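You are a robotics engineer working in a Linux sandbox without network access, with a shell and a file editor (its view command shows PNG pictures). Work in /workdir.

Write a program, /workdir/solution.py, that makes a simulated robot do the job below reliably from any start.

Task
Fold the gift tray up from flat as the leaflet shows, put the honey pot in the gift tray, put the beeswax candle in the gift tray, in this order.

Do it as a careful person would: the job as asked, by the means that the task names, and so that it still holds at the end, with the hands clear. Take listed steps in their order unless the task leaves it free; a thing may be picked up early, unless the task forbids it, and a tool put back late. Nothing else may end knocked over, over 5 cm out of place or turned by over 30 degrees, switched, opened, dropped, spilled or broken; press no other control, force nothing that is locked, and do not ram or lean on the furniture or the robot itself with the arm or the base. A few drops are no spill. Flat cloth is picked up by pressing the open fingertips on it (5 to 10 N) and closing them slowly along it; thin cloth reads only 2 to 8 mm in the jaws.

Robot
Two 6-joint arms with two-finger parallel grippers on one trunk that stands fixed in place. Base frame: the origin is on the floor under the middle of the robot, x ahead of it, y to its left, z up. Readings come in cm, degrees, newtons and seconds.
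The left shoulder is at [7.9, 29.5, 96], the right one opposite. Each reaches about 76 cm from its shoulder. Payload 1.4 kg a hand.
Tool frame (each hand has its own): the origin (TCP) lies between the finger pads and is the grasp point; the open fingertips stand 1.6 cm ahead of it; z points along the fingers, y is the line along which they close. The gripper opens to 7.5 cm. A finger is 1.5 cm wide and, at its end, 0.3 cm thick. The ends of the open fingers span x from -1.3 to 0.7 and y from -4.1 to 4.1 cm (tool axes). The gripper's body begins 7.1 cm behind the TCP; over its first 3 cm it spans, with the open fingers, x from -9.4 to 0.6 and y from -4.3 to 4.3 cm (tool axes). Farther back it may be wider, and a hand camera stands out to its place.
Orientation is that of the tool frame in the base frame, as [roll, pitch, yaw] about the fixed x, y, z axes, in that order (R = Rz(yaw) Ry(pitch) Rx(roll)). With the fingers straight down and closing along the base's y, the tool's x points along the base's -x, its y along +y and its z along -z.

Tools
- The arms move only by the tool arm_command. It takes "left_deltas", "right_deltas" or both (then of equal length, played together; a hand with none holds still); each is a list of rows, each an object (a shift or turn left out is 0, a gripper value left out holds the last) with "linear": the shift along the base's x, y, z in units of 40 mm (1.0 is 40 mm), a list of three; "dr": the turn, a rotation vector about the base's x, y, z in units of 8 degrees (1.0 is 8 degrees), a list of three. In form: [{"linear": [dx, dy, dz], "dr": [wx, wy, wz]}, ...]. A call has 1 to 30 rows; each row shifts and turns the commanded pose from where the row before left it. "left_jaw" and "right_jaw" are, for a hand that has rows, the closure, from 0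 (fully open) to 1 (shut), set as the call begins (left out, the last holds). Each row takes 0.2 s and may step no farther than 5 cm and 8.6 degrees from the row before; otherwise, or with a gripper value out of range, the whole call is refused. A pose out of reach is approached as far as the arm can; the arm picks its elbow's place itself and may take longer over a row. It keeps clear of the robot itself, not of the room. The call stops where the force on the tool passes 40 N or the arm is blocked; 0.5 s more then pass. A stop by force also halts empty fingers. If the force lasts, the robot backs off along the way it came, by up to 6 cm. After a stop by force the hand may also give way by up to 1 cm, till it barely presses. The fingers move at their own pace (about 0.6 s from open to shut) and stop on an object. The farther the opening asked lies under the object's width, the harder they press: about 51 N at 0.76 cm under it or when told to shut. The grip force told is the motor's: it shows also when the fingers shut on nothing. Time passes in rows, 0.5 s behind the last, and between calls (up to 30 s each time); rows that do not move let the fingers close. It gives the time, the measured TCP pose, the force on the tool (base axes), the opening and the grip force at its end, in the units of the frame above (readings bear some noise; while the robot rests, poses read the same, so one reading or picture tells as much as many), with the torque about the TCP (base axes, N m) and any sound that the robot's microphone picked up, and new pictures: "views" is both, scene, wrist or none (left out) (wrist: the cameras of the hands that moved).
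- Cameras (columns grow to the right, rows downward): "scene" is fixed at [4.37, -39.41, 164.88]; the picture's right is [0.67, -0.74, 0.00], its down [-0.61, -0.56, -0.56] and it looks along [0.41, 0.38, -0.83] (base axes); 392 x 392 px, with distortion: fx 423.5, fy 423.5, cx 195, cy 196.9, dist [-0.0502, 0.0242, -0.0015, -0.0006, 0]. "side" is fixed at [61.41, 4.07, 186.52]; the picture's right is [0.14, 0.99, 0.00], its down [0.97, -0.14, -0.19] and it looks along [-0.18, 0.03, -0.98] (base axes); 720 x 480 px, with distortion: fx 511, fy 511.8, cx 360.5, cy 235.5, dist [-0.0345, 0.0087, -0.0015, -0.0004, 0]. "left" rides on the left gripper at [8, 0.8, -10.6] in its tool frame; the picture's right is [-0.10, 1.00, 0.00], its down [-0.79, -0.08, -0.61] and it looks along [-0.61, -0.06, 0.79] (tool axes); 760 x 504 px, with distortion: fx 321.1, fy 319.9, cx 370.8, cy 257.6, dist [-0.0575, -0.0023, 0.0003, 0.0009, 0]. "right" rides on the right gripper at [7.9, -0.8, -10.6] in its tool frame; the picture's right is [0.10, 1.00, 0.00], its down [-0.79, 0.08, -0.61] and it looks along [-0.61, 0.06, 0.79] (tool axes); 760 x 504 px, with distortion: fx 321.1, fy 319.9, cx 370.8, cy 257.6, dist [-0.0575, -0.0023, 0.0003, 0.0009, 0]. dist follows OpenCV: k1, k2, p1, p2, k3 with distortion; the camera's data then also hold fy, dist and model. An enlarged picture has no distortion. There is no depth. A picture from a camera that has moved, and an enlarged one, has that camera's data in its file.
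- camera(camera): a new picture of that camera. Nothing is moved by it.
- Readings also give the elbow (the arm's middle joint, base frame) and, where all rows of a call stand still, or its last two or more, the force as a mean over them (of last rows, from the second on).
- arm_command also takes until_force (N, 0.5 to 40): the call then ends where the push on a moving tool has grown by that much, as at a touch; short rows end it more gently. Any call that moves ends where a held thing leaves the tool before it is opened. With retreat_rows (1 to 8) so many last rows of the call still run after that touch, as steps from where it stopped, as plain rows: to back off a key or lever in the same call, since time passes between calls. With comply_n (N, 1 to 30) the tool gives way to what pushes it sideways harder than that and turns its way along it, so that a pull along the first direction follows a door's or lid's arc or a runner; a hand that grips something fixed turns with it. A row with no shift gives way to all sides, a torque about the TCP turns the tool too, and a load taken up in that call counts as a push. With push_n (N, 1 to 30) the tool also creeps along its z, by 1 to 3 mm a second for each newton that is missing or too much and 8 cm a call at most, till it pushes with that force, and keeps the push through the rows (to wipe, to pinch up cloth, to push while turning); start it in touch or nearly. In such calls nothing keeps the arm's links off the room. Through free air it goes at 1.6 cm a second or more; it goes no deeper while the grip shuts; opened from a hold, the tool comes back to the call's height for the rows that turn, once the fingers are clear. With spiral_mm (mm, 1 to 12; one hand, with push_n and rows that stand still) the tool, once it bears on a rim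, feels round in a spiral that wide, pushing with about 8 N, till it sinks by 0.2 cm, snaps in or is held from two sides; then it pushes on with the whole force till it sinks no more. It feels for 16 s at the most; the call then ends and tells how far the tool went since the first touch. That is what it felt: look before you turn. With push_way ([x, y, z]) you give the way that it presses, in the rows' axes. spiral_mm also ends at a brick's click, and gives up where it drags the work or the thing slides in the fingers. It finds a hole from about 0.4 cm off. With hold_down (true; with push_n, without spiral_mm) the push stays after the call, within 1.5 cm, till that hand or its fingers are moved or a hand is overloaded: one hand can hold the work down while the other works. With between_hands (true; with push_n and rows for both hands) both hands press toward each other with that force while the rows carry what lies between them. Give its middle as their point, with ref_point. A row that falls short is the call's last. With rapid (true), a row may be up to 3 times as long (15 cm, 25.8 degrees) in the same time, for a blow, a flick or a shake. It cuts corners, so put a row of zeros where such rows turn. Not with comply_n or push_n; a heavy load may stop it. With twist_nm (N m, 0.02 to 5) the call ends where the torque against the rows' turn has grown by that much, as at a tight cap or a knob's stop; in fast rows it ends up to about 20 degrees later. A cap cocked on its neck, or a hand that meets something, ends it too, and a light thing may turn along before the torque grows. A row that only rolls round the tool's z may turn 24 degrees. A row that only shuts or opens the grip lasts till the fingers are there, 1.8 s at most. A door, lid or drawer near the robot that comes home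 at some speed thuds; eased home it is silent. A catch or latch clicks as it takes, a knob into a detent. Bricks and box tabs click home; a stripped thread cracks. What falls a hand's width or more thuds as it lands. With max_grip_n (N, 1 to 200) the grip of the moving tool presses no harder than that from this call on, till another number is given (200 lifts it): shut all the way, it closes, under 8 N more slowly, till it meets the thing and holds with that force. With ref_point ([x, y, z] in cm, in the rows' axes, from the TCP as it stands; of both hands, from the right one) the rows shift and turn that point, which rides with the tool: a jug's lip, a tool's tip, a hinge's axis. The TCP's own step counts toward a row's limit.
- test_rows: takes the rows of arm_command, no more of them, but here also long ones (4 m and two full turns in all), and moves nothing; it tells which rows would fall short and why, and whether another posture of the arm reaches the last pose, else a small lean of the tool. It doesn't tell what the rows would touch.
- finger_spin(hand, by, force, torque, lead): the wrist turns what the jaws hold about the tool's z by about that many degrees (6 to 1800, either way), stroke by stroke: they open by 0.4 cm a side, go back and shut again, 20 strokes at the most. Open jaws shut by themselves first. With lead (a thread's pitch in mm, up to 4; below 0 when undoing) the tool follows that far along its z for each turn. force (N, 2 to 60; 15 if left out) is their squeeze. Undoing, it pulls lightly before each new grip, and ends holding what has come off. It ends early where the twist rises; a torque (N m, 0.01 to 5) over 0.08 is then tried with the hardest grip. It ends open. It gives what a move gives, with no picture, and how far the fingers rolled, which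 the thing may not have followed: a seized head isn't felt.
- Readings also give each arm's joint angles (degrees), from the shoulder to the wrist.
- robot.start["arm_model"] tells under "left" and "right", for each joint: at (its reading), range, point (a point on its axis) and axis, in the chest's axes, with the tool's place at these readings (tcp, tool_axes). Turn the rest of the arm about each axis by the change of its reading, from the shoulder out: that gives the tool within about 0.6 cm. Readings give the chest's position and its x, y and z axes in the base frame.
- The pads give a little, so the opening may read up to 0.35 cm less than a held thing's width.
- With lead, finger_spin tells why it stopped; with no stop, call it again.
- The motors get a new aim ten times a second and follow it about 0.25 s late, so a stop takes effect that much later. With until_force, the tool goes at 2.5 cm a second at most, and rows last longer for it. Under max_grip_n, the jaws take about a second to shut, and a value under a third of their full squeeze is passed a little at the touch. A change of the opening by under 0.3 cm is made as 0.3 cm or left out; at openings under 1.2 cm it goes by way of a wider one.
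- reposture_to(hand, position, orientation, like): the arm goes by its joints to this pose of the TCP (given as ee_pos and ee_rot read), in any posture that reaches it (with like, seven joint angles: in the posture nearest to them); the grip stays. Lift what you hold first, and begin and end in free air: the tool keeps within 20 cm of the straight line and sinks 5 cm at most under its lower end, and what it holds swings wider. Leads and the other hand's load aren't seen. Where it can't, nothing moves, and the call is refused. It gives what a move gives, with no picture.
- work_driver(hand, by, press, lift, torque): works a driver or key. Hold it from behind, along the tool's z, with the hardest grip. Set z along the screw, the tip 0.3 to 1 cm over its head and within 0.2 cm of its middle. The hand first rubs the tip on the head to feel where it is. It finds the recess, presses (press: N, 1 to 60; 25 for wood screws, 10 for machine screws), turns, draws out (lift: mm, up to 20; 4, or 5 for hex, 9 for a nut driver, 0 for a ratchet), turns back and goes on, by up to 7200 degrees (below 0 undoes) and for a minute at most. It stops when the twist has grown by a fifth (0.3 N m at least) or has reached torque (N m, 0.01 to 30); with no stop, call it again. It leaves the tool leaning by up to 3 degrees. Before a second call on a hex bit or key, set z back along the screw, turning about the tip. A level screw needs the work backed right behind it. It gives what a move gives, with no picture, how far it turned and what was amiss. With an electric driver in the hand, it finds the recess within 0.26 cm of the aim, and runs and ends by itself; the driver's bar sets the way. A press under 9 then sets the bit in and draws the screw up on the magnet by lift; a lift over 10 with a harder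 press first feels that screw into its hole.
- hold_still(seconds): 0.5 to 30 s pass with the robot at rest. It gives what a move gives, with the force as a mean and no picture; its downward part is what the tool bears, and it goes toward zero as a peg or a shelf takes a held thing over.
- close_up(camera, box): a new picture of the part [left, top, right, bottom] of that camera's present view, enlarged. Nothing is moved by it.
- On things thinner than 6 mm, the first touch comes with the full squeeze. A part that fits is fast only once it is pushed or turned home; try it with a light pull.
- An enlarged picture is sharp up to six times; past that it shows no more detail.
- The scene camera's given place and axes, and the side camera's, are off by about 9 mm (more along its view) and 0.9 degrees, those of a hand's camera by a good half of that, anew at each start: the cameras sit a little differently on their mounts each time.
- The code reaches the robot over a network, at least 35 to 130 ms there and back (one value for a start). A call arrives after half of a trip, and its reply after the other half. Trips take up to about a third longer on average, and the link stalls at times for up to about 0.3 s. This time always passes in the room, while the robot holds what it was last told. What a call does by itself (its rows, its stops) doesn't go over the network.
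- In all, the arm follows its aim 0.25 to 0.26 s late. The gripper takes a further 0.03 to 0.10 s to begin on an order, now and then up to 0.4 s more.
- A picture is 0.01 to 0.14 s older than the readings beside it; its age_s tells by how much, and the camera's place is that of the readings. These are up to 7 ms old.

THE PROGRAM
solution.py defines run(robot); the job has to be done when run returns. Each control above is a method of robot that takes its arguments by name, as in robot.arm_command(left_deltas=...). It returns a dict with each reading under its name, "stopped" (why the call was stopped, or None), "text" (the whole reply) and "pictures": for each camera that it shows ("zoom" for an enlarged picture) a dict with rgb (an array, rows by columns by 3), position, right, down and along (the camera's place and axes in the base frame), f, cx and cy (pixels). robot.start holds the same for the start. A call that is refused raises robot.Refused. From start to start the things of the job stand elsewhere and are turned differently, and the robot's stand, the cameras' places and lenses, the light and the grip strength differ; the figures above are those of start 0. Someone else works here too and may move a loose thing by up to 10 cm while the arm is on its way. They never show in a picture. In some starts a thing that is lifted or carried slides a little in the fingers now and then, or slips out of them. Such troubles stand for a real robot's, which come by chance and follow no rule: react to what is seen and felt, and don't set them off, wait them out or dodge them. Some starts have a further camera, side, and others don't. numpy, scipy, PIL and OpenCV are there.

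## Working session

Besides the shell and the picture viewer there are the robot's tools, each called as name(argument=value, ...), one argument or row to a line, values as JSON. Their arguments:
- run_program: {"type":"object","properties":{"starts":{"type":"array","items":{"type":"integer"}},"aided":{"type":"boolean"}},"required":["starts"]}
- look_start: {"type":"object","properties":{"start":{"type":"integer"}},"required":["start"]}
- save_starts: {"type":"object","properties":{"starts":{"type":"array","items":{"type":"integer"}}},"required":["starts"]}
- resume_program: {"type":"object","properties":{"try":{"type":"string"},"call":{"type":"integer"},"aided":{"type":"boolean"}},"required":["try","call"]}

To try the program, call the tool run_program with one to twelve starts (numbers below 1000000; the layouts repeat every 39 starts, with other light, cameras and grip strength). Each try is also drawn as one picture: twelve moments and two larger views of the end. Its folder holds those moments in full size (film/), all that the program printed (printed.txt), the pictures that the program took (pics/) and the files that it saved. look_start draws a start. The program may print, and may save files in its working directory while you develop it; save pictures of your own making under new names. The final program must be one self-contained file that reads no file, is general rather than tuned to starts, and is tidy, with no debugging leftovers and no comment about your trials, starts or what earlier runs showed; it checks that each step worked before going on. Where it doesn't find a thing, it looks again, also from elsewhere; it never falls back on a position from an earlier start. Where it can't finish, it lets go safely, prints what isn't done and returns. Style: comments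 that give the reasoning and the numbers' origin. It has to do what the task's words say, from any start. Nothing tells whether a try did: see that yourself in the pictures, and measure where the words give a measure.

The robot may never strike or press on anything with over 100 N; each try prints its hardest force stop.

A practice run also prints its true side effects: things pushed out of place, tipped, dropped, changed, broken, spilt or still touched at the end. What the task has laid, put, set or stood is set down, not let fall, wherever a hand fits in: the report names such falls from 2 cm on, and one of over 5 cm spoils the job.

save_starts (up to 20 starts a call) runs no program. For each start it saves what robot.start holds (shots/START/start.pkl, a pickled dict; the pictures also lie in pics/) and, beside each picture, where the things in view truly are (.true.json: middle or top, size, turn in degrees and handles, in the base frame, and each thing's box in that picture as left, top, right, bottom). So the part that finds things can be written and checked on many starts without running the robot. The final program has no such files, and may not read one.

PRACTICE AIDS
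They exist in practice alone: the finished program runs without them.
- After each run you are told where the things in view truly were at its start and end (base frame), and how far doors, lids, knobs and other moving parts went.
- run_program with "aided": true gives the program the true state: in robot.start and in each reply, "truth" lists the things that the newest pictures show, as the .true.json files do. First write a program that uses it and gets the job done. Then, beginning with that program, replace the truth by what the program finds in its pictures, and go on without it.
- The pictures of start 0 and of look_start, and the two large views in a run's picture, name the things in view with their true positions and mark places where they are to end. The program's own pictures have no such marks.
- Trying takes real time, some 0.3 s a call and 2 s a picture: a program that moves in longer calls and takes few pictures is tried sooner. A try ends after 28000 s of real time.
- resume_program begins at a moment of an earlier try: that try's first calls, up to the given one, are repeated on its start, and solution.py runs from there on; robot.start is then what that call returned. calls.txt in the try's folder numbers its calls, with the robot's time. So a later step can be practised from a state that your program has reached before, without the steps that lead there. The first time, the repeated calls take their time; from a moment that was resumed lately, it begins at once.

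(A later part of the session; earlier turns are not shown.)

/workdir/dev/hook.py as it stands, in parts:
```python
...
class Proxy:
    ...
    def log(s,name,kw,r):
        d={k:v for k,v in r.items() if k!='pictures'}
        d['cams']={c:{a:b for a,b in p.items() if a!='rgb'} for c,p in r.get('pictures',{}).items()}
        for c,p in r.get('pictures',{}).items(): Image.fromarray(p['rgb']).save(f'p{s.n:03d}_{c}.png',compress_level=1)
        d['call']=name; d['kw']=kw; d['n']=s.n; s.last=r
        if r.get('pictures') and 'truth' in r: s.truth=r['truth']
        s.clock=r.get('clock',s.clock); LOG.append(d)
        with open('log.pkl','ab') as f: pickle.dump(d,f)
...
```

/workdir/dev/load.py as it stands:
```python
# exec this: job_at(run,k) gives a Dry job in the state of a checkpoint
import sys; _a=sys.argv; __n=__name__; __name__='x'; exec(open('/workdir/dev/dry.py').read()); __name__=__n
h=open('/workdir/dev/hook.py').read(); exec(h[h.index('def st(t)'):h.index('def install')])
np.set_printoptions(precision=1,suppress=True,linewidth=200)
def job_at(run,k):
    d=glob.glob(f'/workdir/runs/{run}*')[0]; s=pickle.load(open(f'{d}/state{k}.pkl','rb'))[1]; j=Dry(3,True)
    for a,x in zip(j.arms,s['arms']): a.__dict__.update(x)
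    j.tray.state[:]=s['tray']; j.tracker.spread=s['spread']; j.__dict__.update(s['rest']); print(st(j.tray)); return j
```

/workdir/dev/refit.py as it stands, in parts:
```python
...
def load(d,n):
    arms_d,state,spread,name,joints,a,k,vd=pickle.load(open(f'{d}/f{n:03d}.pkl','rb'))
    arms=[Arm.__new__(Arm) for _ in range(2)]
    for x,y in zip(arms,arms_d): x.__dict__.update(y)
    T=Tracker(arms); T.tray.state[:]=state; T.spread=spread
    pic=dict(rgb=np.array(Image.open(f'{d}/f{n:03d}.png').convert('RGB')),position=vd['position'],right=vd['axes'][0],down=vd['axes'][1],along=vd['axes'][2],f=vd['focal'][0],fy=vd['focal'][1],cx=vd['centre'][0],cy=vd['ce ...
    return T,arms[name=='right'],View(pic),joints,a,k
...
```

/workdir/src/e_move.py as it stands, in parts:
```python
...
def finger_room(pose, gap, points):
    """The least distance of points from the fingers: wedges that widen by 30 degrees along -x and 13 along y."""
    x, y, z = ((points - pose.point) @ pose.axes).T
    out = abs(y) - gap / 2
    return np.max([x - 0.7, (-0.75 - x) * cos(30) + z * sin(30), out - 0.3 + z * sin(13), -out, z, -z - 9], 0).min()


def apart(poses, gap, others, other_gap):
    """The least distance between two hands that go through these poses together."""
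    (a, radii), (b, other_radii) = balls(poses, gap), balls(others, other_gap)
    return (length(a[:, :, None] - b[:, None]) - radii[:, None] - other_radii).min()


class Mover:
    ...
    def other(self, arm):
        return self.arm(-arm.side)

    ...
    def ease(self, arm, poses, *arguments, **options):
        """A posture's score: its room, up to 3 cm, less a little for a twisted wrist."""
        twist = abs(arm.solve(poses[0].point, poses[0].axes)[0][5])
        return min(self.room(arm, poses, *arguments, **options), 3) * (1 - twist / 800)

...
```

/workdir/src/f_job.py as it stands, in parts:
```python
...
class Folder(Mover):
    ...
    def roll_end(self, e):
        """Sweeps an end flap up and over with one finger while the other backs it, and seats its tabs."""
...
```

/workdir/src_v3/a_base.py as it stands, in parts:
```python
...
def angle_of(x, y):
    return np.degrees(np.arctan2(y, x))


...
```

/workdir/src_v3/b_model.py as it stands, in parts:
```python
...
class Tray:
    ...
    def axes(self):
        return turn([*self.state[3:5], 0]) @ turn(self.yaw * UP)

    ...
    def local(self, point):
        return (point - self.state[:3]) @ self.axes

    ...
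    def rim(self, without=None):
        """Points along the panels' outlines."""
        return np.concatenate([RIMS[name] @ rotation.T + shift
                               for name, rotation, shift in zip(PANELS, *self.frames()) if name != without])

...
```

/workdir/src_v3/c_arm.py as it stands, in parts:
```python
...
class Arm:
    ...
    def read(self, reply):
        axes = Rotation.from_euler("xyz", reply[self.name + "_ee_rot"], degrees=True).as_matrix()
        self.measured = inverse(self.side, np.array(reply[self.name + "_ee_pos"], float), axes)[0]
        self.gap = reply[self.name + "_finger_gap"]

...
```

```bash
cd /workdir && cat > /tmp/t2.py <<'EOF'
from PIL import Image
import glob,numpy as np
ims=[np.array(Image.open(glob.glob(f'runs/{d}/p057_left.png')[0]).convert('RGB')) for d in ('060_start21','060_start31')]
Image.fromarray(np.hstack(ims)).save('v.png')
import pickle
for d in ('060_start21','060_start31'):
    L=[]
    with open(f'/workdir/runs/{d}/log.pkl','rb') as h:
        while True:
            try: L.append(pickle.load(h))
            except EOFError: break
    for x in L[54:59]:
        t=[t for t in x.get('truth',[]) if t['name']=='gift tray']
        print(d,x['n'],x['call'],x.get('left_force'),x.get('right_force'),t[:1])
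EOF
python3 /tmp/t2.py
```

```text
060_start21 54 camera None None [{'name': 'gift tray', 'centre': [32.7, 0.6, 74.2], 'size': [17.6, 11.3, 0.3], 'yaw': 174.0, 'tilt': 0, 'foot_top_z': [74.0, 74.3]}]
060_start21 55 arm_command [-2.3, -1.0, 3.2] [1.9, 0.9, 2.2] [{'name': 'gift tray', 'centre': [32.2, 0.4, 75.8], 'size': [17.6, 11.3, 0.3], 'yaw': 173.0, 'tilt': 10, 'foot_top_z': [74.0, 77.5]}]
060_start21 56 arm_command [-2.0, 0.0, 2.9] [1.4, -1.7, 4.3] [{'name': 'gift tray', 'centre': [32.0, 0.4, 76.5], 'size': [17.6, 11.3, 0.3], 'yaw': 173.0, 'tilt': 14, 'foot_top_z': [74.0, 78.9]}]
060_start21 57 camera None None [{'name': 'gift tray', 'centre': [32.0, 0.4, 76.5], 'size': [17.6, 11.3, 0.3], 'yaw': 173.0, 'tilt': 14, 'foot_top_z': [74.0, 78.9]}]
060_start21 58 arm_command [-0.3, -0.8, -0.3] [0.0, -0.3, 0.7] [{'name': 'gift tray', 'centre': [32.0, 0.4, 76.5], 'size': [17.6, 11.3, 0.3], 'yaw': 173.0, 'tilt': 14, 'foot_top_z': [74.0, 79.0]}]
060_start31 54 camera None None [{'name': 'gift tray', 'centre': [42.0, 0.7, 74.2], 'size': [17.6, 11.3, 0.3], 'yaw': 179.0, 'tilt': 0, 'foot_top_z': [74.0, 74.3]}]
060_start31 55 arm_command [-4.0, -0.2, 2.2] [5.8, 4.2, -3.1] [{'name': 'gift tray', 'centre': [42.1, 1.8, 76.0], 'size': [17.6, 11.3, 0.3], 'yaw': -175.0, 'tilt': 11, 'foot_top_z': [74.0, 77.9]}]
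060_start31 56 arm_command [-4.0, 0.0, 3.6] [0.4, 0.3, 3.6] [{'name': 'gift tray', 'centre': [42.1, 3.1, 75.9], 'size': [17.6, 11.3, 0.3], 'yaw': -168.0, 'tilt': 11, 'foot_top_z': [73.9, 77.9]}]
060_start31 57 camera None None [{'name': 'gift tray', 'centre': [42.1, 3.1, 75.9], 'size': [17.6, 11.3, 0.3], 'yaw': -168.0, 'tilt': 11, 'foot_top_z': [73.9, 77.9]}]
060_start31 58 arm_command [-0.7, 0.1, 0.1] [1.0, -0.4, 4.0] [{'name': 'gift tray', 'centre': [42.1, 3.1, 76.0], 'size': [17.6, 11.3, 0.3], 'yaw': -168.0, 'tilt': 11, 'foot_top_z': [73.9, 78.1]}]
```

View /workdir/v.png

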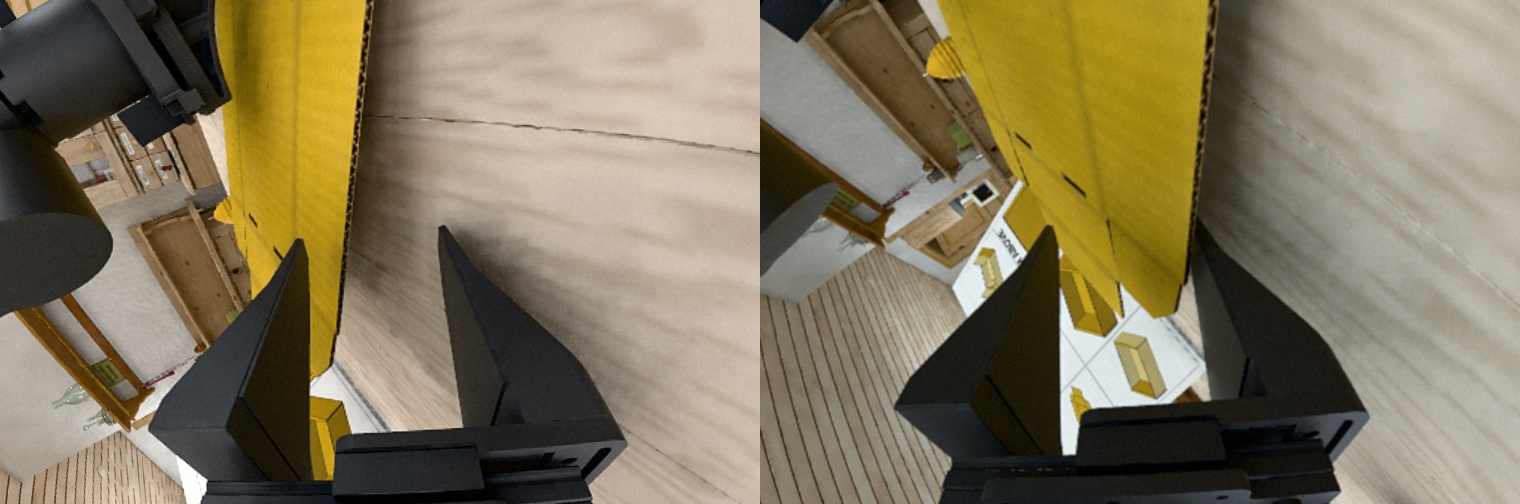

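```bash
cd /workdir && for s in 21 17 65 31; do echo "## $s"; grep '^<<<\|^>>>' runs/060_start$s/out.txt | sed -n '/fold_ear/,/put_in/p' | sed -E 's/ edge.*//; s/\([^)]*\) //g' | paste - - | cut -c1-150 | tail -n +4; done; sed -n '/=== step 17 /,/=== step 18 /p' runs/060_start21/out.txt | grep -v 'review\|notice' | cut -c1-170
```

```text
## 21
>>> fold_ear [-1, -1]	<<< y89.1 W87/88 E88/91/90/87 O-1/1/2/0/0/0 | T y89.0 W87/90 E90/91/90/90
>>> raise_end [1]	<<< y89.9 W88/88 E89/90/90/87 O32/1/2/0/1/1 | T y90.0 W87/90 E89/90/89/90 O32/1/1/0/0/0
>>> raise_end [-1]	<<< y89.5 W88/88 E88/91/90/88 O31/2/2/33/1/1 | T y90.0 W87/89 E89/90/89/89 O32/1/1/33/1/1
>>> roll_end [1]	<<< y89.4 W82/88 E89/91/90/88 O49/42/69/33/1/1 | T y90.0 W82/89 E88/90/89/89 O52/45/67/33/1/1
>>> straighten [1]	<<< y88.3 W88/87 E89/91/89/88 O45/39/71/32/1/1 | T y89.0 W87/89 E88/90/89/89 O46/45/67/32/1/1
>>> roll_end [1]	<<< y88.3 W85/86 E88/86/83/89 O90/70/110/32/1/1 | T y89.0 W85/88 E90/83/90/89 O90/73/106/32/1/1
>>> roll_end [1]	<<< y88.4 W88/88 E89/85/89/89 O90/90/90/31/2/2 | T y89.0 W88/88 E90/83/90/89 O89/87/92/32/1/1
>>> roll_end [-1]	<<< y89.5 W89/89 E89/89/89/89 O89/90/90/89/90/90 | T y90.0 W89/89 E90/90/90/90 O90/87/92/90/86/94
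>>> put_in ['honey pot']	
## 17
>>> fold_ear [-1, -1]	<<< y96.4 W87/88 E89/90/79/87 O1/0/-1/0/0/2 | T y97.0 W86/90 E91/91/80/90 O0/0/0/0/1/0
>>> raise_end [1]	<<< y96.7 W87/84 E89/90/81/87 O33/0/0/0/0/3 | T y97.0 W86/86 E90/91/80/90 O32/1/1/0/0/0
>>> raise_end [-1]	<<< y96.8 W86/84 E88/91/81/88 O32/1/0/33/0/2 | T y97.0 W86/86 E89/90/80/89 O32/1/1/33/1/1
>>> straighten [-1]	<<< y97.2 W86/88 E88/91/84/87 O30/1/0/33/0/2 | T y98.0 W86/90 E89/90/83/89 O30/1/1/33/1/1
>>> roll_end [1]	<<< y97.2 W88/87 E89/88/89/89 O89/90/90/33/1/3 | T y98.0 W88/88 E90/81/90/89 O89/87/92/32/1/1
>>> roll_end [-1]	<<< y95.9 W89/89 E89/89/89/89 O89/90/90/89/90/90 | T y96.0 W89/89 E90/90/90/90 O90/87/92/90/87/92
>>> put_in ['honey pot']	
## 65
>>> fold_ear [-1, -1]	<<< y89.4 W87/88 E88/91/90/87 O-1/1/2/0/0/1 | T y89.0 W86/90 E90/91/90/90 O0/0/0/0/1/0
>>> raise_end [1]	<<< y89.2 W87/88 E89/90/89/87 O32/1/2/0/0/1 | T y88.0 W86/90 E90/91/89/90 O32/1/1/0/1/0
>>> raise_end [-1]	<<< y89.5 W87/89 E88/91/89/88 O31/2/2/32/1/2 | T y89.0 W86/90 E90/90/89/89 O32/1/1/32/1/1
>>> roll_end [1]	<<< y89.1 W89/88 E89/91/89/88 O90/90/90/32/1/2 | T y88.0 W88/90 E90/90/90/89 O90/87/92/32/1/1
>>> roll_end [-1]	<<< y90.4 W89/89 E89/89/89/89 O89/90/90/89/90/90 | T y90.0 W89/90 E90/90/90/90 O90/87/92/90/86/93
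>>> put_in ['honey pot']	
## 31
>>> fold_ear [-1, -1]	<<< y90.1 W87/87 E89/90/88/87 O-1/2/1/0/0/1 | T y91.0 W87/89 E90/90/88/90
>>> raise_end [1]	<<< y90.3 W87/87 E89/89/88/88 O33/2/2/0/1/2 | T y91.0 W87/89 E90/90/88/90 O33/1/1/0/0/0
>>> raise_end [-1]	<<< y89.9 W87/87 E89/90/88/87 O32/3/2/32/1/2 | T y91.0 W87/89 E90/90/88/89 O33/1/1/33/1/1
>>> roll_end [1]	<<< y89.8 W88/88 E89/87/89/87 O89/90/90/32/2/2 | T y91.0 W88/88 E90/86/90/89 O89/88/91/33/1/1
>>> roll_end [-1]	<<< y90.2 W89/89 E89/89/89/89 O89/90/90/89/90/90 | T y91.0 W89/89 E90/90/90/90 O90/88/91/90/87/92
>>> put_in ['honey pot']	
=== step 17 call 307 t512
>>> roll_end [1]
   test right (row 7: the arm would meet the robot's body; short by 5.4 cm and 10.0 
   choose roll an end 1448 best 0.8 took 0.7 [] l cam179 tilt0 way0 r cam-85 tilt35 way60
310 t521 pin:1482 l 35.1,20.2,11.0 off -0.4,-0.1,-0.1 0° gap 0.0
310 t521 pin:1482 r 33.6,-3.1,8.3 off -0.5,-0.5,-0.6 1° gap 0.0
312 fit159 l ok 189/239 m6 (34.9,0.4,0.0) y89.6 W88/88 E88/90/90/88 O31/1/2/33/1/1
312 fit160 r ok 114/147 m6 (35.0,0.4,0.0) y89.6 W88/88 E88/91/90/88 O31/1/2/33/1/1
313 t523 press:896 r 33.7,-3.0,1.6 off -0.3,-0.4,-0.3 1° gap 0.0
314 t527 press:899 r 33.7,-3.0,0.8 off -0.9,-0.8,-0.5 2° gap 0.0 F [  0.   0. -11.]
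315 fit161 l ok 130/211 m1 (34.9,0.6,0.0) y89.5 W88/88 E88/91/90/88 O31/1/3/33/1/1 | T (35.5,0.9,0.0) y90.0 W83/89 E89/90/89/89 O32/1/1/33/1/1
316 t530 insist:915 l 35.1,20.1,4.8 off 0.1,-0.1,-0.1 1° gap 0.0 F [0. 0. 0.]
317 t532 insist:915 l 35.1,17.6,5.3 off 0.1,0.8,-0.4 2° gap 0.0 F [0. 0. 0.]
318 t534 insist:915 l 35.1,15.6,6.8 off 0.0,0.6,0.1 1° gap 0.0 F [ 0. -1.  1.]
319 t535 insist:915 l 35.0,13.6,7.5 off -0.1,0.3,0.7 1° gap 0.0 F [ 0. -2.  1.]
320 t536 insist:915 l 35.0,13.4,6.6 off 0.2,0.1,0.0 1° gap 4.98 F [ 0. -2. -0.]
321 t538 insist:915 l 35.0,11.9,6.6 off 0.2,-0.0,0.1 1° gap 4.98 F [ 0. -2. -0.]
322 t540 insist:915 l 35.0,9.5,6.3 off 0.1,0.7,-0.0 1° gap 4.95 F [-0. -2. -0.]
323 t541 insist:915 l 35.0,7.6,5.1 off 0.0,-0.5,0.5 1° gap 4.98 F [-0. -3. -0.]
324 t543 insist:915 l 35.0,7.5,3.9 off -0.1,-0.6,0.8 2° gap 4.46 F [-0. -2. -1.]
325 t544 insist:915 l 35.0,7.7,2.9 off -0.1,-0.5,0.6 2° gap 3.89 F [-0. -2. -2.]
326 t545 insist:915 l 35.0,7.9,1.8 off -0.3,-0.3,0.1 1° gap 3.53 F [-0. -1. -3.]
327 t547 insist:915 l 35.0,8.2,0.9 off 0.1,-0.2,-0.3 1° gap 2.94 1N F [ 0. -0. -3.]
328 t548 insist:915 l 35.0,8.5,0.8 off 0.1,-0.1,-0.3 1° gap 2.11 F [ 0. -0. -3.]
329 t549 seat_tabs:1640 l 35.0,9.1,0.9 off 0.1,-0.1,-0.4 1° gap 0.82 58N
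330 t551 seat_tabs:1641 l 35.0,9.1,0.9 off 0.1,-0.1,-0.4 1° gap 0.82 59N
331 t552 seat_tabs:1645 l 35.0,9.1,0.9 off 0.1,-0.1,-0.4 1° gap 0.92 10N
332 t556 seat_tabs:1646 l 35.0,9.1,0.4 off 0.1,-0.1,-0.1 1° gap 0.92 10N F [  0.   0. -11.]
333 t556 seat_tabs:1647 l 35.1,9.0,0.3 off -0.0,-0.2,0.2 1° gap 0.92 11N
334 t558 seat_tabs:1650 l 35.1,9.0,0.3 off -0.0,-0.2,0.2 1° gap 1.42
335 t558 seat_tabs:1640 l 35.0,9.1,1.9 off 0.1,-0.2,-0.4 1° gap 1.42
336 t560 seat_tabs:1641 l 35.0,9.1,1.9 off 0.1,-0.2,-0.4 1° gap 0.82 58N
337 t561 seat_tabs:1645 l 35.0,9.1,1.9 off 0.1,-0.1,-0.3 1° gap 0.89 10N
338 t565 seat_tabs:1646 l 35.0,9.1,1.4 off 0.1,-0.2,-0.2 1° gap 0.92 10N F [  0.   0. -11.]
339 t566 seat_tabs:1647 l 35.1,8.9,1.3 off 0.1,-0.1,0.2 1° gap 0.92 10N
340 t567 seat_tabs:1650 l 35.1,8.9,1.3 off 0.0,-0.2,0.2 1° gap 1.42
341 t568 seat_tabs:1640 l 35.0,9.1,1.4 off 0.3,-0.3,-0.0 1° gap 1.42
342 t569 seat_tabs:1641 l 35.0,9.1,1.4 off 0.2,-0.1,-0.0 1° gap 0.82 58N
343 t571 seat_tabs:1645 l 35.0,9.1,1.4 off 0.2,-0.1,-0.0 1° gap 0.92 10N
344 t574 seat_tabs:1646 l 35.0,9.1,0.9 off 0.2,-0.1,0.2 1° gap 0.92 11N F [  0.   0. -11.]
345 t575 seat_tabs:1647 l 35.2,9.0,1.1 off 0.0,-0.2,0.2 0° gap 0.92 10N
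346 t576 seat_tabs:1650 l 35.2,9.0,1.1 off 0.1,-0.2,0.2 1° gap 1.42
347 t578 seat_tabs:1651 l 35.2,9.0,1.1 off 0.1,-0.3,0.1 1° gap 3.04
348 t580 seat_tabs:1652 l 35.0,9.1,8.4 off -0.1,-0.1,-0.2 1° gap 3.04
349 t581 unpin:1492 r 32.9,-3.7,7.8 off 0.4,0.3,0.1 2° gap 0.0
352 fit162 l ok 166/180 m6 (35.1,0.6,0.0) y89.7 W82/87 E88/91/90/89 O49/42/68/33/1/2 | T (35.6,1.0,0.0) y90.0 W82/89 E88/90/89/89 O52/45/67/33/1/1
352 fit163 r ok 201/241 m5 (35.1,0.4,0.0) y89.4 W82/88 E89/91/90/88 O49/42/69/33/1/1
352 fit164 l ok 153/180 m5 (35.1,0.5,0.0) y89.8 W83/87 E88/91/90/89 O91/70/110/33/1/1
352 fit165 r ok 170/184 m5 (35.1,0.4,0.0) y89.5 W82/87 E88/91/89/88 O91/70/110/33/1/1
352 fit166 l ok 160/221 m5 (35.1,0.5,0.0) y89.8 W83/87 E88/91/90/89 O52/33/6/33/1/1
352 fit167 r ok 185/251 m6 (35.1,0.4,0.0) y89.5 W82/87 E89/91/90/88 O51/34/6/33/1/1
352 fit168 l ok 161/182 m9 (35.2,0.5,0.0) y89.5 W82/88 E88/91/90/89 O38/44/70/33/2/2
352 fit169 r ok 199/241 m8 (35.1,0.4,0.0) y89.4 W82/88 E89/91/90/88 O48/43/69/33/1/1
352 fit170 l ok 153/248 m7 (35.2,0.5,0.0) y89.6 W82/87 E88/91/90/89 O37/1/3/33/1/1
352 fit171 r ok 182/250 m4 (35.1,0.4,0.0) y89.4 W82/88 E88/91/90/88 O38/1/3/33/1/1
<<< (35.1,0.4,0.0) y89.4 W82/88 E89/91/90/88 O49/42/69/33/1/1 | T (35.6,1.0,0.0) y90.0 W82/89 E88/90/89/89 O52/45/67/33/1/1 edge 22.4
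=== step 18 call 352 t586
```

```bash
cd /workdir && cat > /tmp/t.py <<'EOF'
exec(open('/workdir/dev/load.py').read())
for run,k,e in (('060_start21',17,1),('060_start31',17,1),('060_start21',21,-1)):
    j=job_at(run,k)
    class S(Exception): pass
    def choose(options,what):
        R=[]
        for sc,paths,worker,*m in options:
            h=j.other(worker); t=paths[h][1]
            R.append((finger_room(t,0,j.tray.rim('floor')),apart(paths[worker],0,[t],0),j.ease(h,[t],0,j.tray),sc,j.tray.local(t.point)[:2],angle_of(*t.axes[:2,0]),np.degrees(np.arccos(-t.axes[2,2])),angle_of(*t.axes[:2,2])))
        R.sort(key=lambda r:-r[0]); best=0
        for r in R:
            if r[1]>max(best,4.5)+0.15 and r[2]>0.5: best=r[1]; print('  room %.1f apart %.1f ease %.1f score %.2f'%r[:4],r[4],'cam%.0f tilt%.0f way%.0f'%r[5:])
        r=max(R,key=lambda r:r[3]); print('  BEST room %.1f apart %.1f ease %.1f score %.2f'%r[:4],r[4],'cam%.0f tilt%.0f way%.0f'%r[5:])
        raise S
    j.choose=choose
    try: j.roll_end(e)
    except S: pass
EOF
python3 /tmp/t.py; grep -h -B3 "choose roll" runs/060*/out.txt | grep "test\|choose" | cut -c1-130
```

```text
(34.9,0.2,0.0) y89.5 W88/88 E88/91/90/88 O31/2/2/33/1/1
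  room 1.1 apart 4.8 ease 2.5 score -0.16 [-4.3 -2.1] cam129 tilt35 way0
  room 1.1 apart 5.2 ease 0.6 score 0.17 [-3.4 -0.2] cam-85 tilt35 way60
  room 0.9 apart 5.8 ease 2.2 score 0.84 [-3.8  0.9] cam175 tilt35 way30
  room 0.8 apart 6.0 ease 0.6 score 0.66 [-3.4  1.3] cam-85 tilt35 way60
  BEST room 0.9 apart 5.8 ease 2.2 score 0.84 [-3.8  0.9] cam175 tilt35 way30
(40.6,-0.4,0.0) y89.9 W87/87 E89/90/88/87 O32/3/2/32/1/2
  room 1.2 apart 4.8 ease 2.7 score -0.21 [-4.3 -2.1] cam129 tilt35 way0
  room 1.2 apart 5.2 ease 0.5 score 0.18 [-3.4 -0.2] cam-85 tilt35 way60
  room 0.9 apart 5.8 ease 2.3 score 0.85 [-3.8  0.9] cam175 tilt35 way30
  room 0.8 apart 6.0 ease 0.6 score 0.58 [-3.4  1.3] cam-85 tilt35 way60
  BEST room 0.9 apart 5.8 ease 2.3 score 0.85 [-3.8  0.9] cam175 tilt35 way30
(35.3,0.1,0.0) y88.4 W88/88 E89/85/89/89 O90/90/90/31/2/2
  room 0.9 apart 5.3 ease 2.1 score 0.26 [ 3.4 -0.2] cam85 tilt35 way-60
  room 0.7 apart 5.8 ease 1.8 score 0.76 [3.8 0.9] cam-175 tilt35 way-30
  room 0.6 apart 6.0 ease 1.6 score 0.67 [3.4 1.3] cam85 tilt35 way-60
  BEST room 0.7 apart 5.8 ease 1.8 score 0.76 [3.8 0.9] cam-175 tilt35 way-30
   choose roll an end 1402 best 1.0 took 1.0 [] l cam-173 tilt0 way0 r cam177 tilt28 way60
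   choose roll an end 1255 best 0.6 took 0.6 [] r cam-173 tilt0 way0 l cam85 tilt35 way-60
   test right (row 7: the arm would meet the robot's body; short by 5.4 cm and 10.0 
   choose roll an end 1448 best 0.8 took 0.7 [] l cam179 tilt0 way0 r cam-85 tilt35 way60
   choose roll an end 1453 best 0.5 took 0.5 [] l cam178 tilt0 way0 r cam129 tilt35 way0
   choose roll an end 1530 best 1.1 took 1.1 [] l cam178 tilt0 way0 r cam129 tilt35 way0
   test left  (row 7: the arm would meet the robot's body; short by 4.4 cm and 8.0 d
   choose roll an end 1271 best 0.8 took 0.7 [] r cam178 tilt0 way0 l cam85 tilt35 way-60
   choose roll an end 1298 best 0.8 took 0.8 [] l cam180 tilt0 way0 r cam175 tilt35 way30
   choose roll an end 1043 best 0.9 took 0.9 [] r cam180 tilt0 way0 l cam85 tilt35 way-60
   choose roll an end 1456 best 1.0 took 1.0 [] l cam178 tilt0 way0 r cam-85 tilt35 way60
   test left  (row 7: the arm would meet the robot's body; short by 5.4 cm and 10.0 
   choose roll an end 1249 best 0.8 took 0.6 [] r cam177 tilt0 way0 l cam85 tilt35 way-60
   test right (row 7: the arm would meet the robot's body; short by 4.8 cm and 9.0 d
   choose roll an end 1367 best 0.9 took 0.7 [] l cam180 tilt0 way0 r cam-85 tilt35 way60
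   test left  (row 7: the arm would meet the robot's body; short by 5.7 cm and 11.0 
   choose roll an end 1250 best 0.8 took 0.7 [] r cam179 tilt0 way0 l cam85 tilt35 way-60
```

```bash
cd /workdir && sed -n '/=== step 7 /,/=== step 11 /p' runs/060_start4/out.txt | grep -v 'review\|back_off' | cut -c1-170 | awk '!/ fit/ || c++<4'; sed -n '/=== step 11 /,/=== step 12 /p' runs/060_start31/out.txt | grep -v 'review\|notice\| fit' | cut -c1-230
```

```text
=== step 7 call 124 t171
>>> turn_across []
   test left  (row 9: the arm would meet the robot's body; short by 4.4 cm and 2.0 d
   test right (row 4: the arm would meet the other arm; short by 2.2 cm and 7.0 degr
   test left  (row 9: the arm would meet the robot's body; short by 4.4 cm and 2.0 d
   test right (row 4: the arm would meet the other arm; short by 2.2 cm and 7.0 degr
   choose turn the tray 24 best 6.4 took 6.4 [('wall', 1)] l cam75 tilt40 way-51 r cam167 tilt32 way86
130 t178 begin_alone:1173 l 28.8,7.9,5.6 off -0.8,0.5,-0.4 1° gap 3.0
130 t178 begin_alone:1173 r 32.4,-20.1,29.6 off 0.1,-0.0,-0.1 0° gap 3.0
132 fit59 l ok 117/141 m13 (33.4,0.3,0.0) y45.4 W62/62 E0/2/1/1 O-1/3/2/-1/2/0
132 fit60 r ok 183/186 m2 (33.4,0.3,0.0) y45.4 W62/62 E0/2/1/1 O-1/3/2/-1/2/0
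133 t180 take:1384 l 28.6,5.0,2.2 off -0.3,0.4,-0.3 1° gap 3.0
134 t181 take:1385 l 28.6,5.0,2.2 off -0.0,0.2,-0.1 0° gap 0.0
FAILED the fingers missed the card turn_across:1453 take:1385 pinch:1278
144 fit61 l BAD 22/172 m9 (33.4,0.3,0.0) y45.4 W62/62 E0/2/1/1 O-1/3/2/-1/2/0 | T (35.7,-4.8,0.1) y45.0 W54/63 E0/0/1/1
144 fit62 r BAD 27/184 m10 (33.4,0.3,0.0) y45.4 W62/62 E0/2/1/1 O-1/3/2/-1/2/0
   notice h [47.8 34.7] T[48.1, 33.7, 77.2] b [ 45.1 -26.4] T[44.6, -26.6, 76.7] 0.0s
<<< (35.8,-4.5,-0.0) y46.3 W54/61 E0/2/1/0 O-2/3/2/0/1/0 | T (35.7,-4.8,0.1) y45.0 W54/63 E0/0/1/1 edge 22.9
=== step 8 call 144 t198
>>> turn_across []
   test left  (row 14: the arm would meet the robot's body; short by 3.6 cm and 2.0 
   choose turn the tray 16 best 4.8 took 4.8 [('wall', -1)] r cam-119 tilt32 way129 l cam-168 tilt35 way-90
147 t202 begin_alone:1173 r 41.4,-11.4,6.0 off -0.4,-0.2,-0.3 0° gap 3.0
147 t202 begin_alone:1173 l 34.8,16.0,29.6 off -0.1,0.1,-0.3 1° gap 0.0
150 t204 take:1384 r 40.6,-9.2,2.2 off -0.2,-0.0,0.1 0° gap 3.0
151 t206 take:1385 r 40.6,-9.2,2.2 off -0.1,-0.0,0.0 0° gap 0.23
152 t208 turn_across:1454 r 41.7,-4.8,2.9 off 0.2,0.2,0.2 1° gap 0.19
153 t209 turn_across:1456 r 41.6,-4.8,2.2 off 0.1,0.1,0.3 0° gap 0.19
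154 t211 let_go:1281 r 41.6,-4.8,2.2 off -0.0,-0.0,-0.0 0° gap 3.0
155 t212 let_go:1282 r 43.2,-6.7,6.0 off 0.2,0.2,-0.3 0° gap 3.0
   notice h [47.8 34.6] T[48.1, 33.7, 77.2] b [ 45.3 -26.5] T[44.6, -26.6, 76.7] 0.0s
<<< (35.8,-2.2,-0.0) y67.7 W53/58 E0/0/1/0 O-1/2/1/0/1/0 | T (35.7,-2.4,0.0) y67.0 W54/61 E0/0/1/1 O0/0/0/1/0/0 edge 23.0
=== step 9 call 158 t216
>>> turn_across []
   choose turn the tray 6 best 4.8 took 4.8 [('wall', 1)] r cam-110 tilt40 way-35 l cam-168 tilt35 way-90
160 t222 begin_alone:1173 r 27.3,2.6,5.4 off -0.3,-0.2,-0.2 1° gap 3.0
160 t222 begin_alone:1173 l 34.9,18.3,29.6 off -0.1,0.2,-0.4 1° gap 0.0
163 t224 take:1384 r 29.3,0.5,2.0 off -0.0,-0.0,0.1 0° gap 3.0
164 t225 take:1385 r 29.3,0.5,2.0 off 0.2,0.0,0.1 0° gap 0.23
165 t226 turn_across:1454 r 28.5,0.4,2.7 off -0.3,-0.8,-0.3 2° gap 0.19
166 t228 turn_across:1456 r 28.5,0.4,2.0 off 0.0,-0.4,0.2 1° gap 0.19
167 t229 let_go:1281 r 28.5,0.4,2.0 off 0.1,-0.2,-0.0 1° gap 3.0
168 t230 let_go:1282 r 26.2,2.0,5.4 off 0.1,0.1,-0.9 1° gap 3.0
   notice h [47.8 34.7] T[48.1, 33.7, 77.2] b [ 45.3 -26.4] T[44.6, -26.6, 76.7] 0.0s
<<< (35.5,-1.7,-0.0) y78.6 W51/59 E0/-1/1/0 O0/1/1/0/1/0 | T (35.4,-2.0,0.0) y78.0 W53/61 E0/0/1/1 O1/0/0/0/0/0 edge 22.9
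=== step 10 call 171 t235
>>> set_wall [1]
   choose push a wall over 3084 best 2.8 took 2.8 [] l cam-141 tilt35 way-90 r cam180 tilt0 way0
173 t241 pin:1482 l 24.7,3.2,8.4 off -0.6,0.2,-0.3 1° gap 0.0
173 t241 pin:1482 r 37.0,-7.1,7.8 off -0.3,0.1,-0.3 1° gap 0.0
176 t243 press:896 r 37.0,-7.1,1.1 off -0.3,0.2,-0.0 1° gap 0.0
177 t247 press:899 r 37.0,-7.1,0.3 off -0.3,-0.1,-0.0 1° gap 0.0 F [  0.   0. -11.]
179 t250 set_wall:1515 l 27.3,2.5,3.5 off -1.5,0.3,0.1 3° gap 0.0
180 t251 insist:915 l 28.0,2.4,4.0 off -0.1,-0.0,0.5 2° gap 0.0 F [ 2. -0. -0.]
181 t253 insist:915 l 28.8,2.2,4.3 off 0.4,-0.2,0.3 1° gap 0.0 F [ 2. -0. -1.]
182 t254 insist:915 l 29.6,2.1,4.4 off 0.1,-0.1,0.1 1° gap 0.0 F [ 2. -0. -1.]
183 t255 insist:915 l 30.5,1.9,4.4 off -0.0,-0.1,-0.1 1° gap 0.0 F [ 1.  0. -1.]
184 t256 insist:915 l 31.3,1.7,4.2 off -0.1,-0.0,-0.1 1° gap 0.0 F [ 1.  0. -1.]
185 t257 insist:915 l 32.1,1.6,3.8 off -0.3,0.0,-0.1 1° gap 0.0 F [ 2.  0. -1.]
186 t258 insist:915 l 32.7,1.4,3.2 off -0.3,0.1,0.0 1° gap 0.0 F [ 2.  0. -1.]
187 t259 insist:915 l 33.4,1.2,2.6 off -0.6,-0.4,0.6 3° gap 0.0 F [ 2.  0. -1.]
188 t263 set_wall:1517 l 33.4,1.2,2.6 off -0.9,0.1,-0.4 2° gap 0.0 F [  6.  -1. -17.]
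190 t271 set_wall:1520 l 24.8,3.0,8.5 off 0.0,0.2,-0.2 0° gap 0.0
191 t273 unpin:1492 r 36.6,-7.1,7.8 off 0.1,0.1,-0.4 0° gap 0.0
   notice h [47.8 34.9] T[48.1, 33.7, 77.2] b [ 45.3 -26.3] T[44.6, -26.6, 76.7] 0.0s
<<< (35.6,-1.6,-0.0) y78.6 W72/58 E-1/-6/1/0 O0/1/0/0/1/0 | T (35.5,-2.0,0.0) y78.0 W73/61 E-1/-5/0/1 edge 23.0
=== step 11 call 194 t276
=== step 11 call 200 t301
>>> fold_ear [1, 1]
   choose fold an ear 2392 best 2.2 took 2.2 [] l cam115 tilt14 way100 r cam180 tilt35 way90
202 t307 pin:1482 l 34.2,11.9,7.0 off -0.3,0.1,-0.2 1° gap 4.99
202 t307 pin:1482 r 42.8,-11.2,8.0 off -0.2,-0.0,-0.0 0° gap 0.0
205 t310 press:896 r 42.8,-11.2,1.3 off -0.1,-0.0,0.1 0° gap 0.0
206 t313 press:899 r 42.8,-11.2,0.5 off -0.4,-0.6,-0.5 2° gap 0.0 F [  0.   0. -11.]
208 t316 fold_ear:1546 l 36.5,12.4,2.6 off -0.0,-0.1,-0.1 0° gap 4.99
209 t317 fold_ear:1547 l 36.5,12.4,2.6 off -0.2,0.1,-0.0 1° gap 0.2
210 t323 swing:1264 l 36.8,4.6,2.6 off -0.5,0.3,0.4 2° gap 0.2
212 t331 swing:1264 l 39.4,8.2,2.6 off -0.5,0.3,0.0 2° gap 0.2
   !! 213 ["left hand out of reach, approached as far as the arm can=row 1 (row 1: the arm can't take that pose from this posture; short by 0.0 cm and 3.0 degrees)"]
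213 t332 let_go:1281 l 39.4,8.2,2.6 off -0.7,0.2,0.1 2° gap 3.0
   !! 214 ['left hand out of reach, approached as far as the arm can=row 4 (row 4: joint 4 at its end (1 is at the shoulder); short by 0.6 cm and 1.0 degrees)']
214 t333 let_go:1282 l 40.3,7.9,6.7 off 0.0,0.0,0.0 0° gap 3.0
FAILED a move ended early (left hand out of reach, approached as far as the arm can) fold_ear:1551 crease:1272 let_go:1282
215 t335 back_off:1800 l 40.3,7.9,6.7 off -0.0,0.0,-0.1 0° gap 4.99
217 t340 back_off:1808 l 41.1,26.0,14.0 off -0.3,0.6,-1.2 2° gap 4.99
219 t344 back_off:1808 r 42.5,-26.0,14.0 off -0.1,-0.1,0.0 1° gap 0.0
<<< (40.6,-0.0,-0.0) y90.1 W87/87 E88/-10/-29/-29 O-1/2/1/0/-1/1 | T (40.0,0.9,0.1) y91.0 W86/89 E90/-12/-26/-27 edge 33.4
=== step 12 call 224 t348
```

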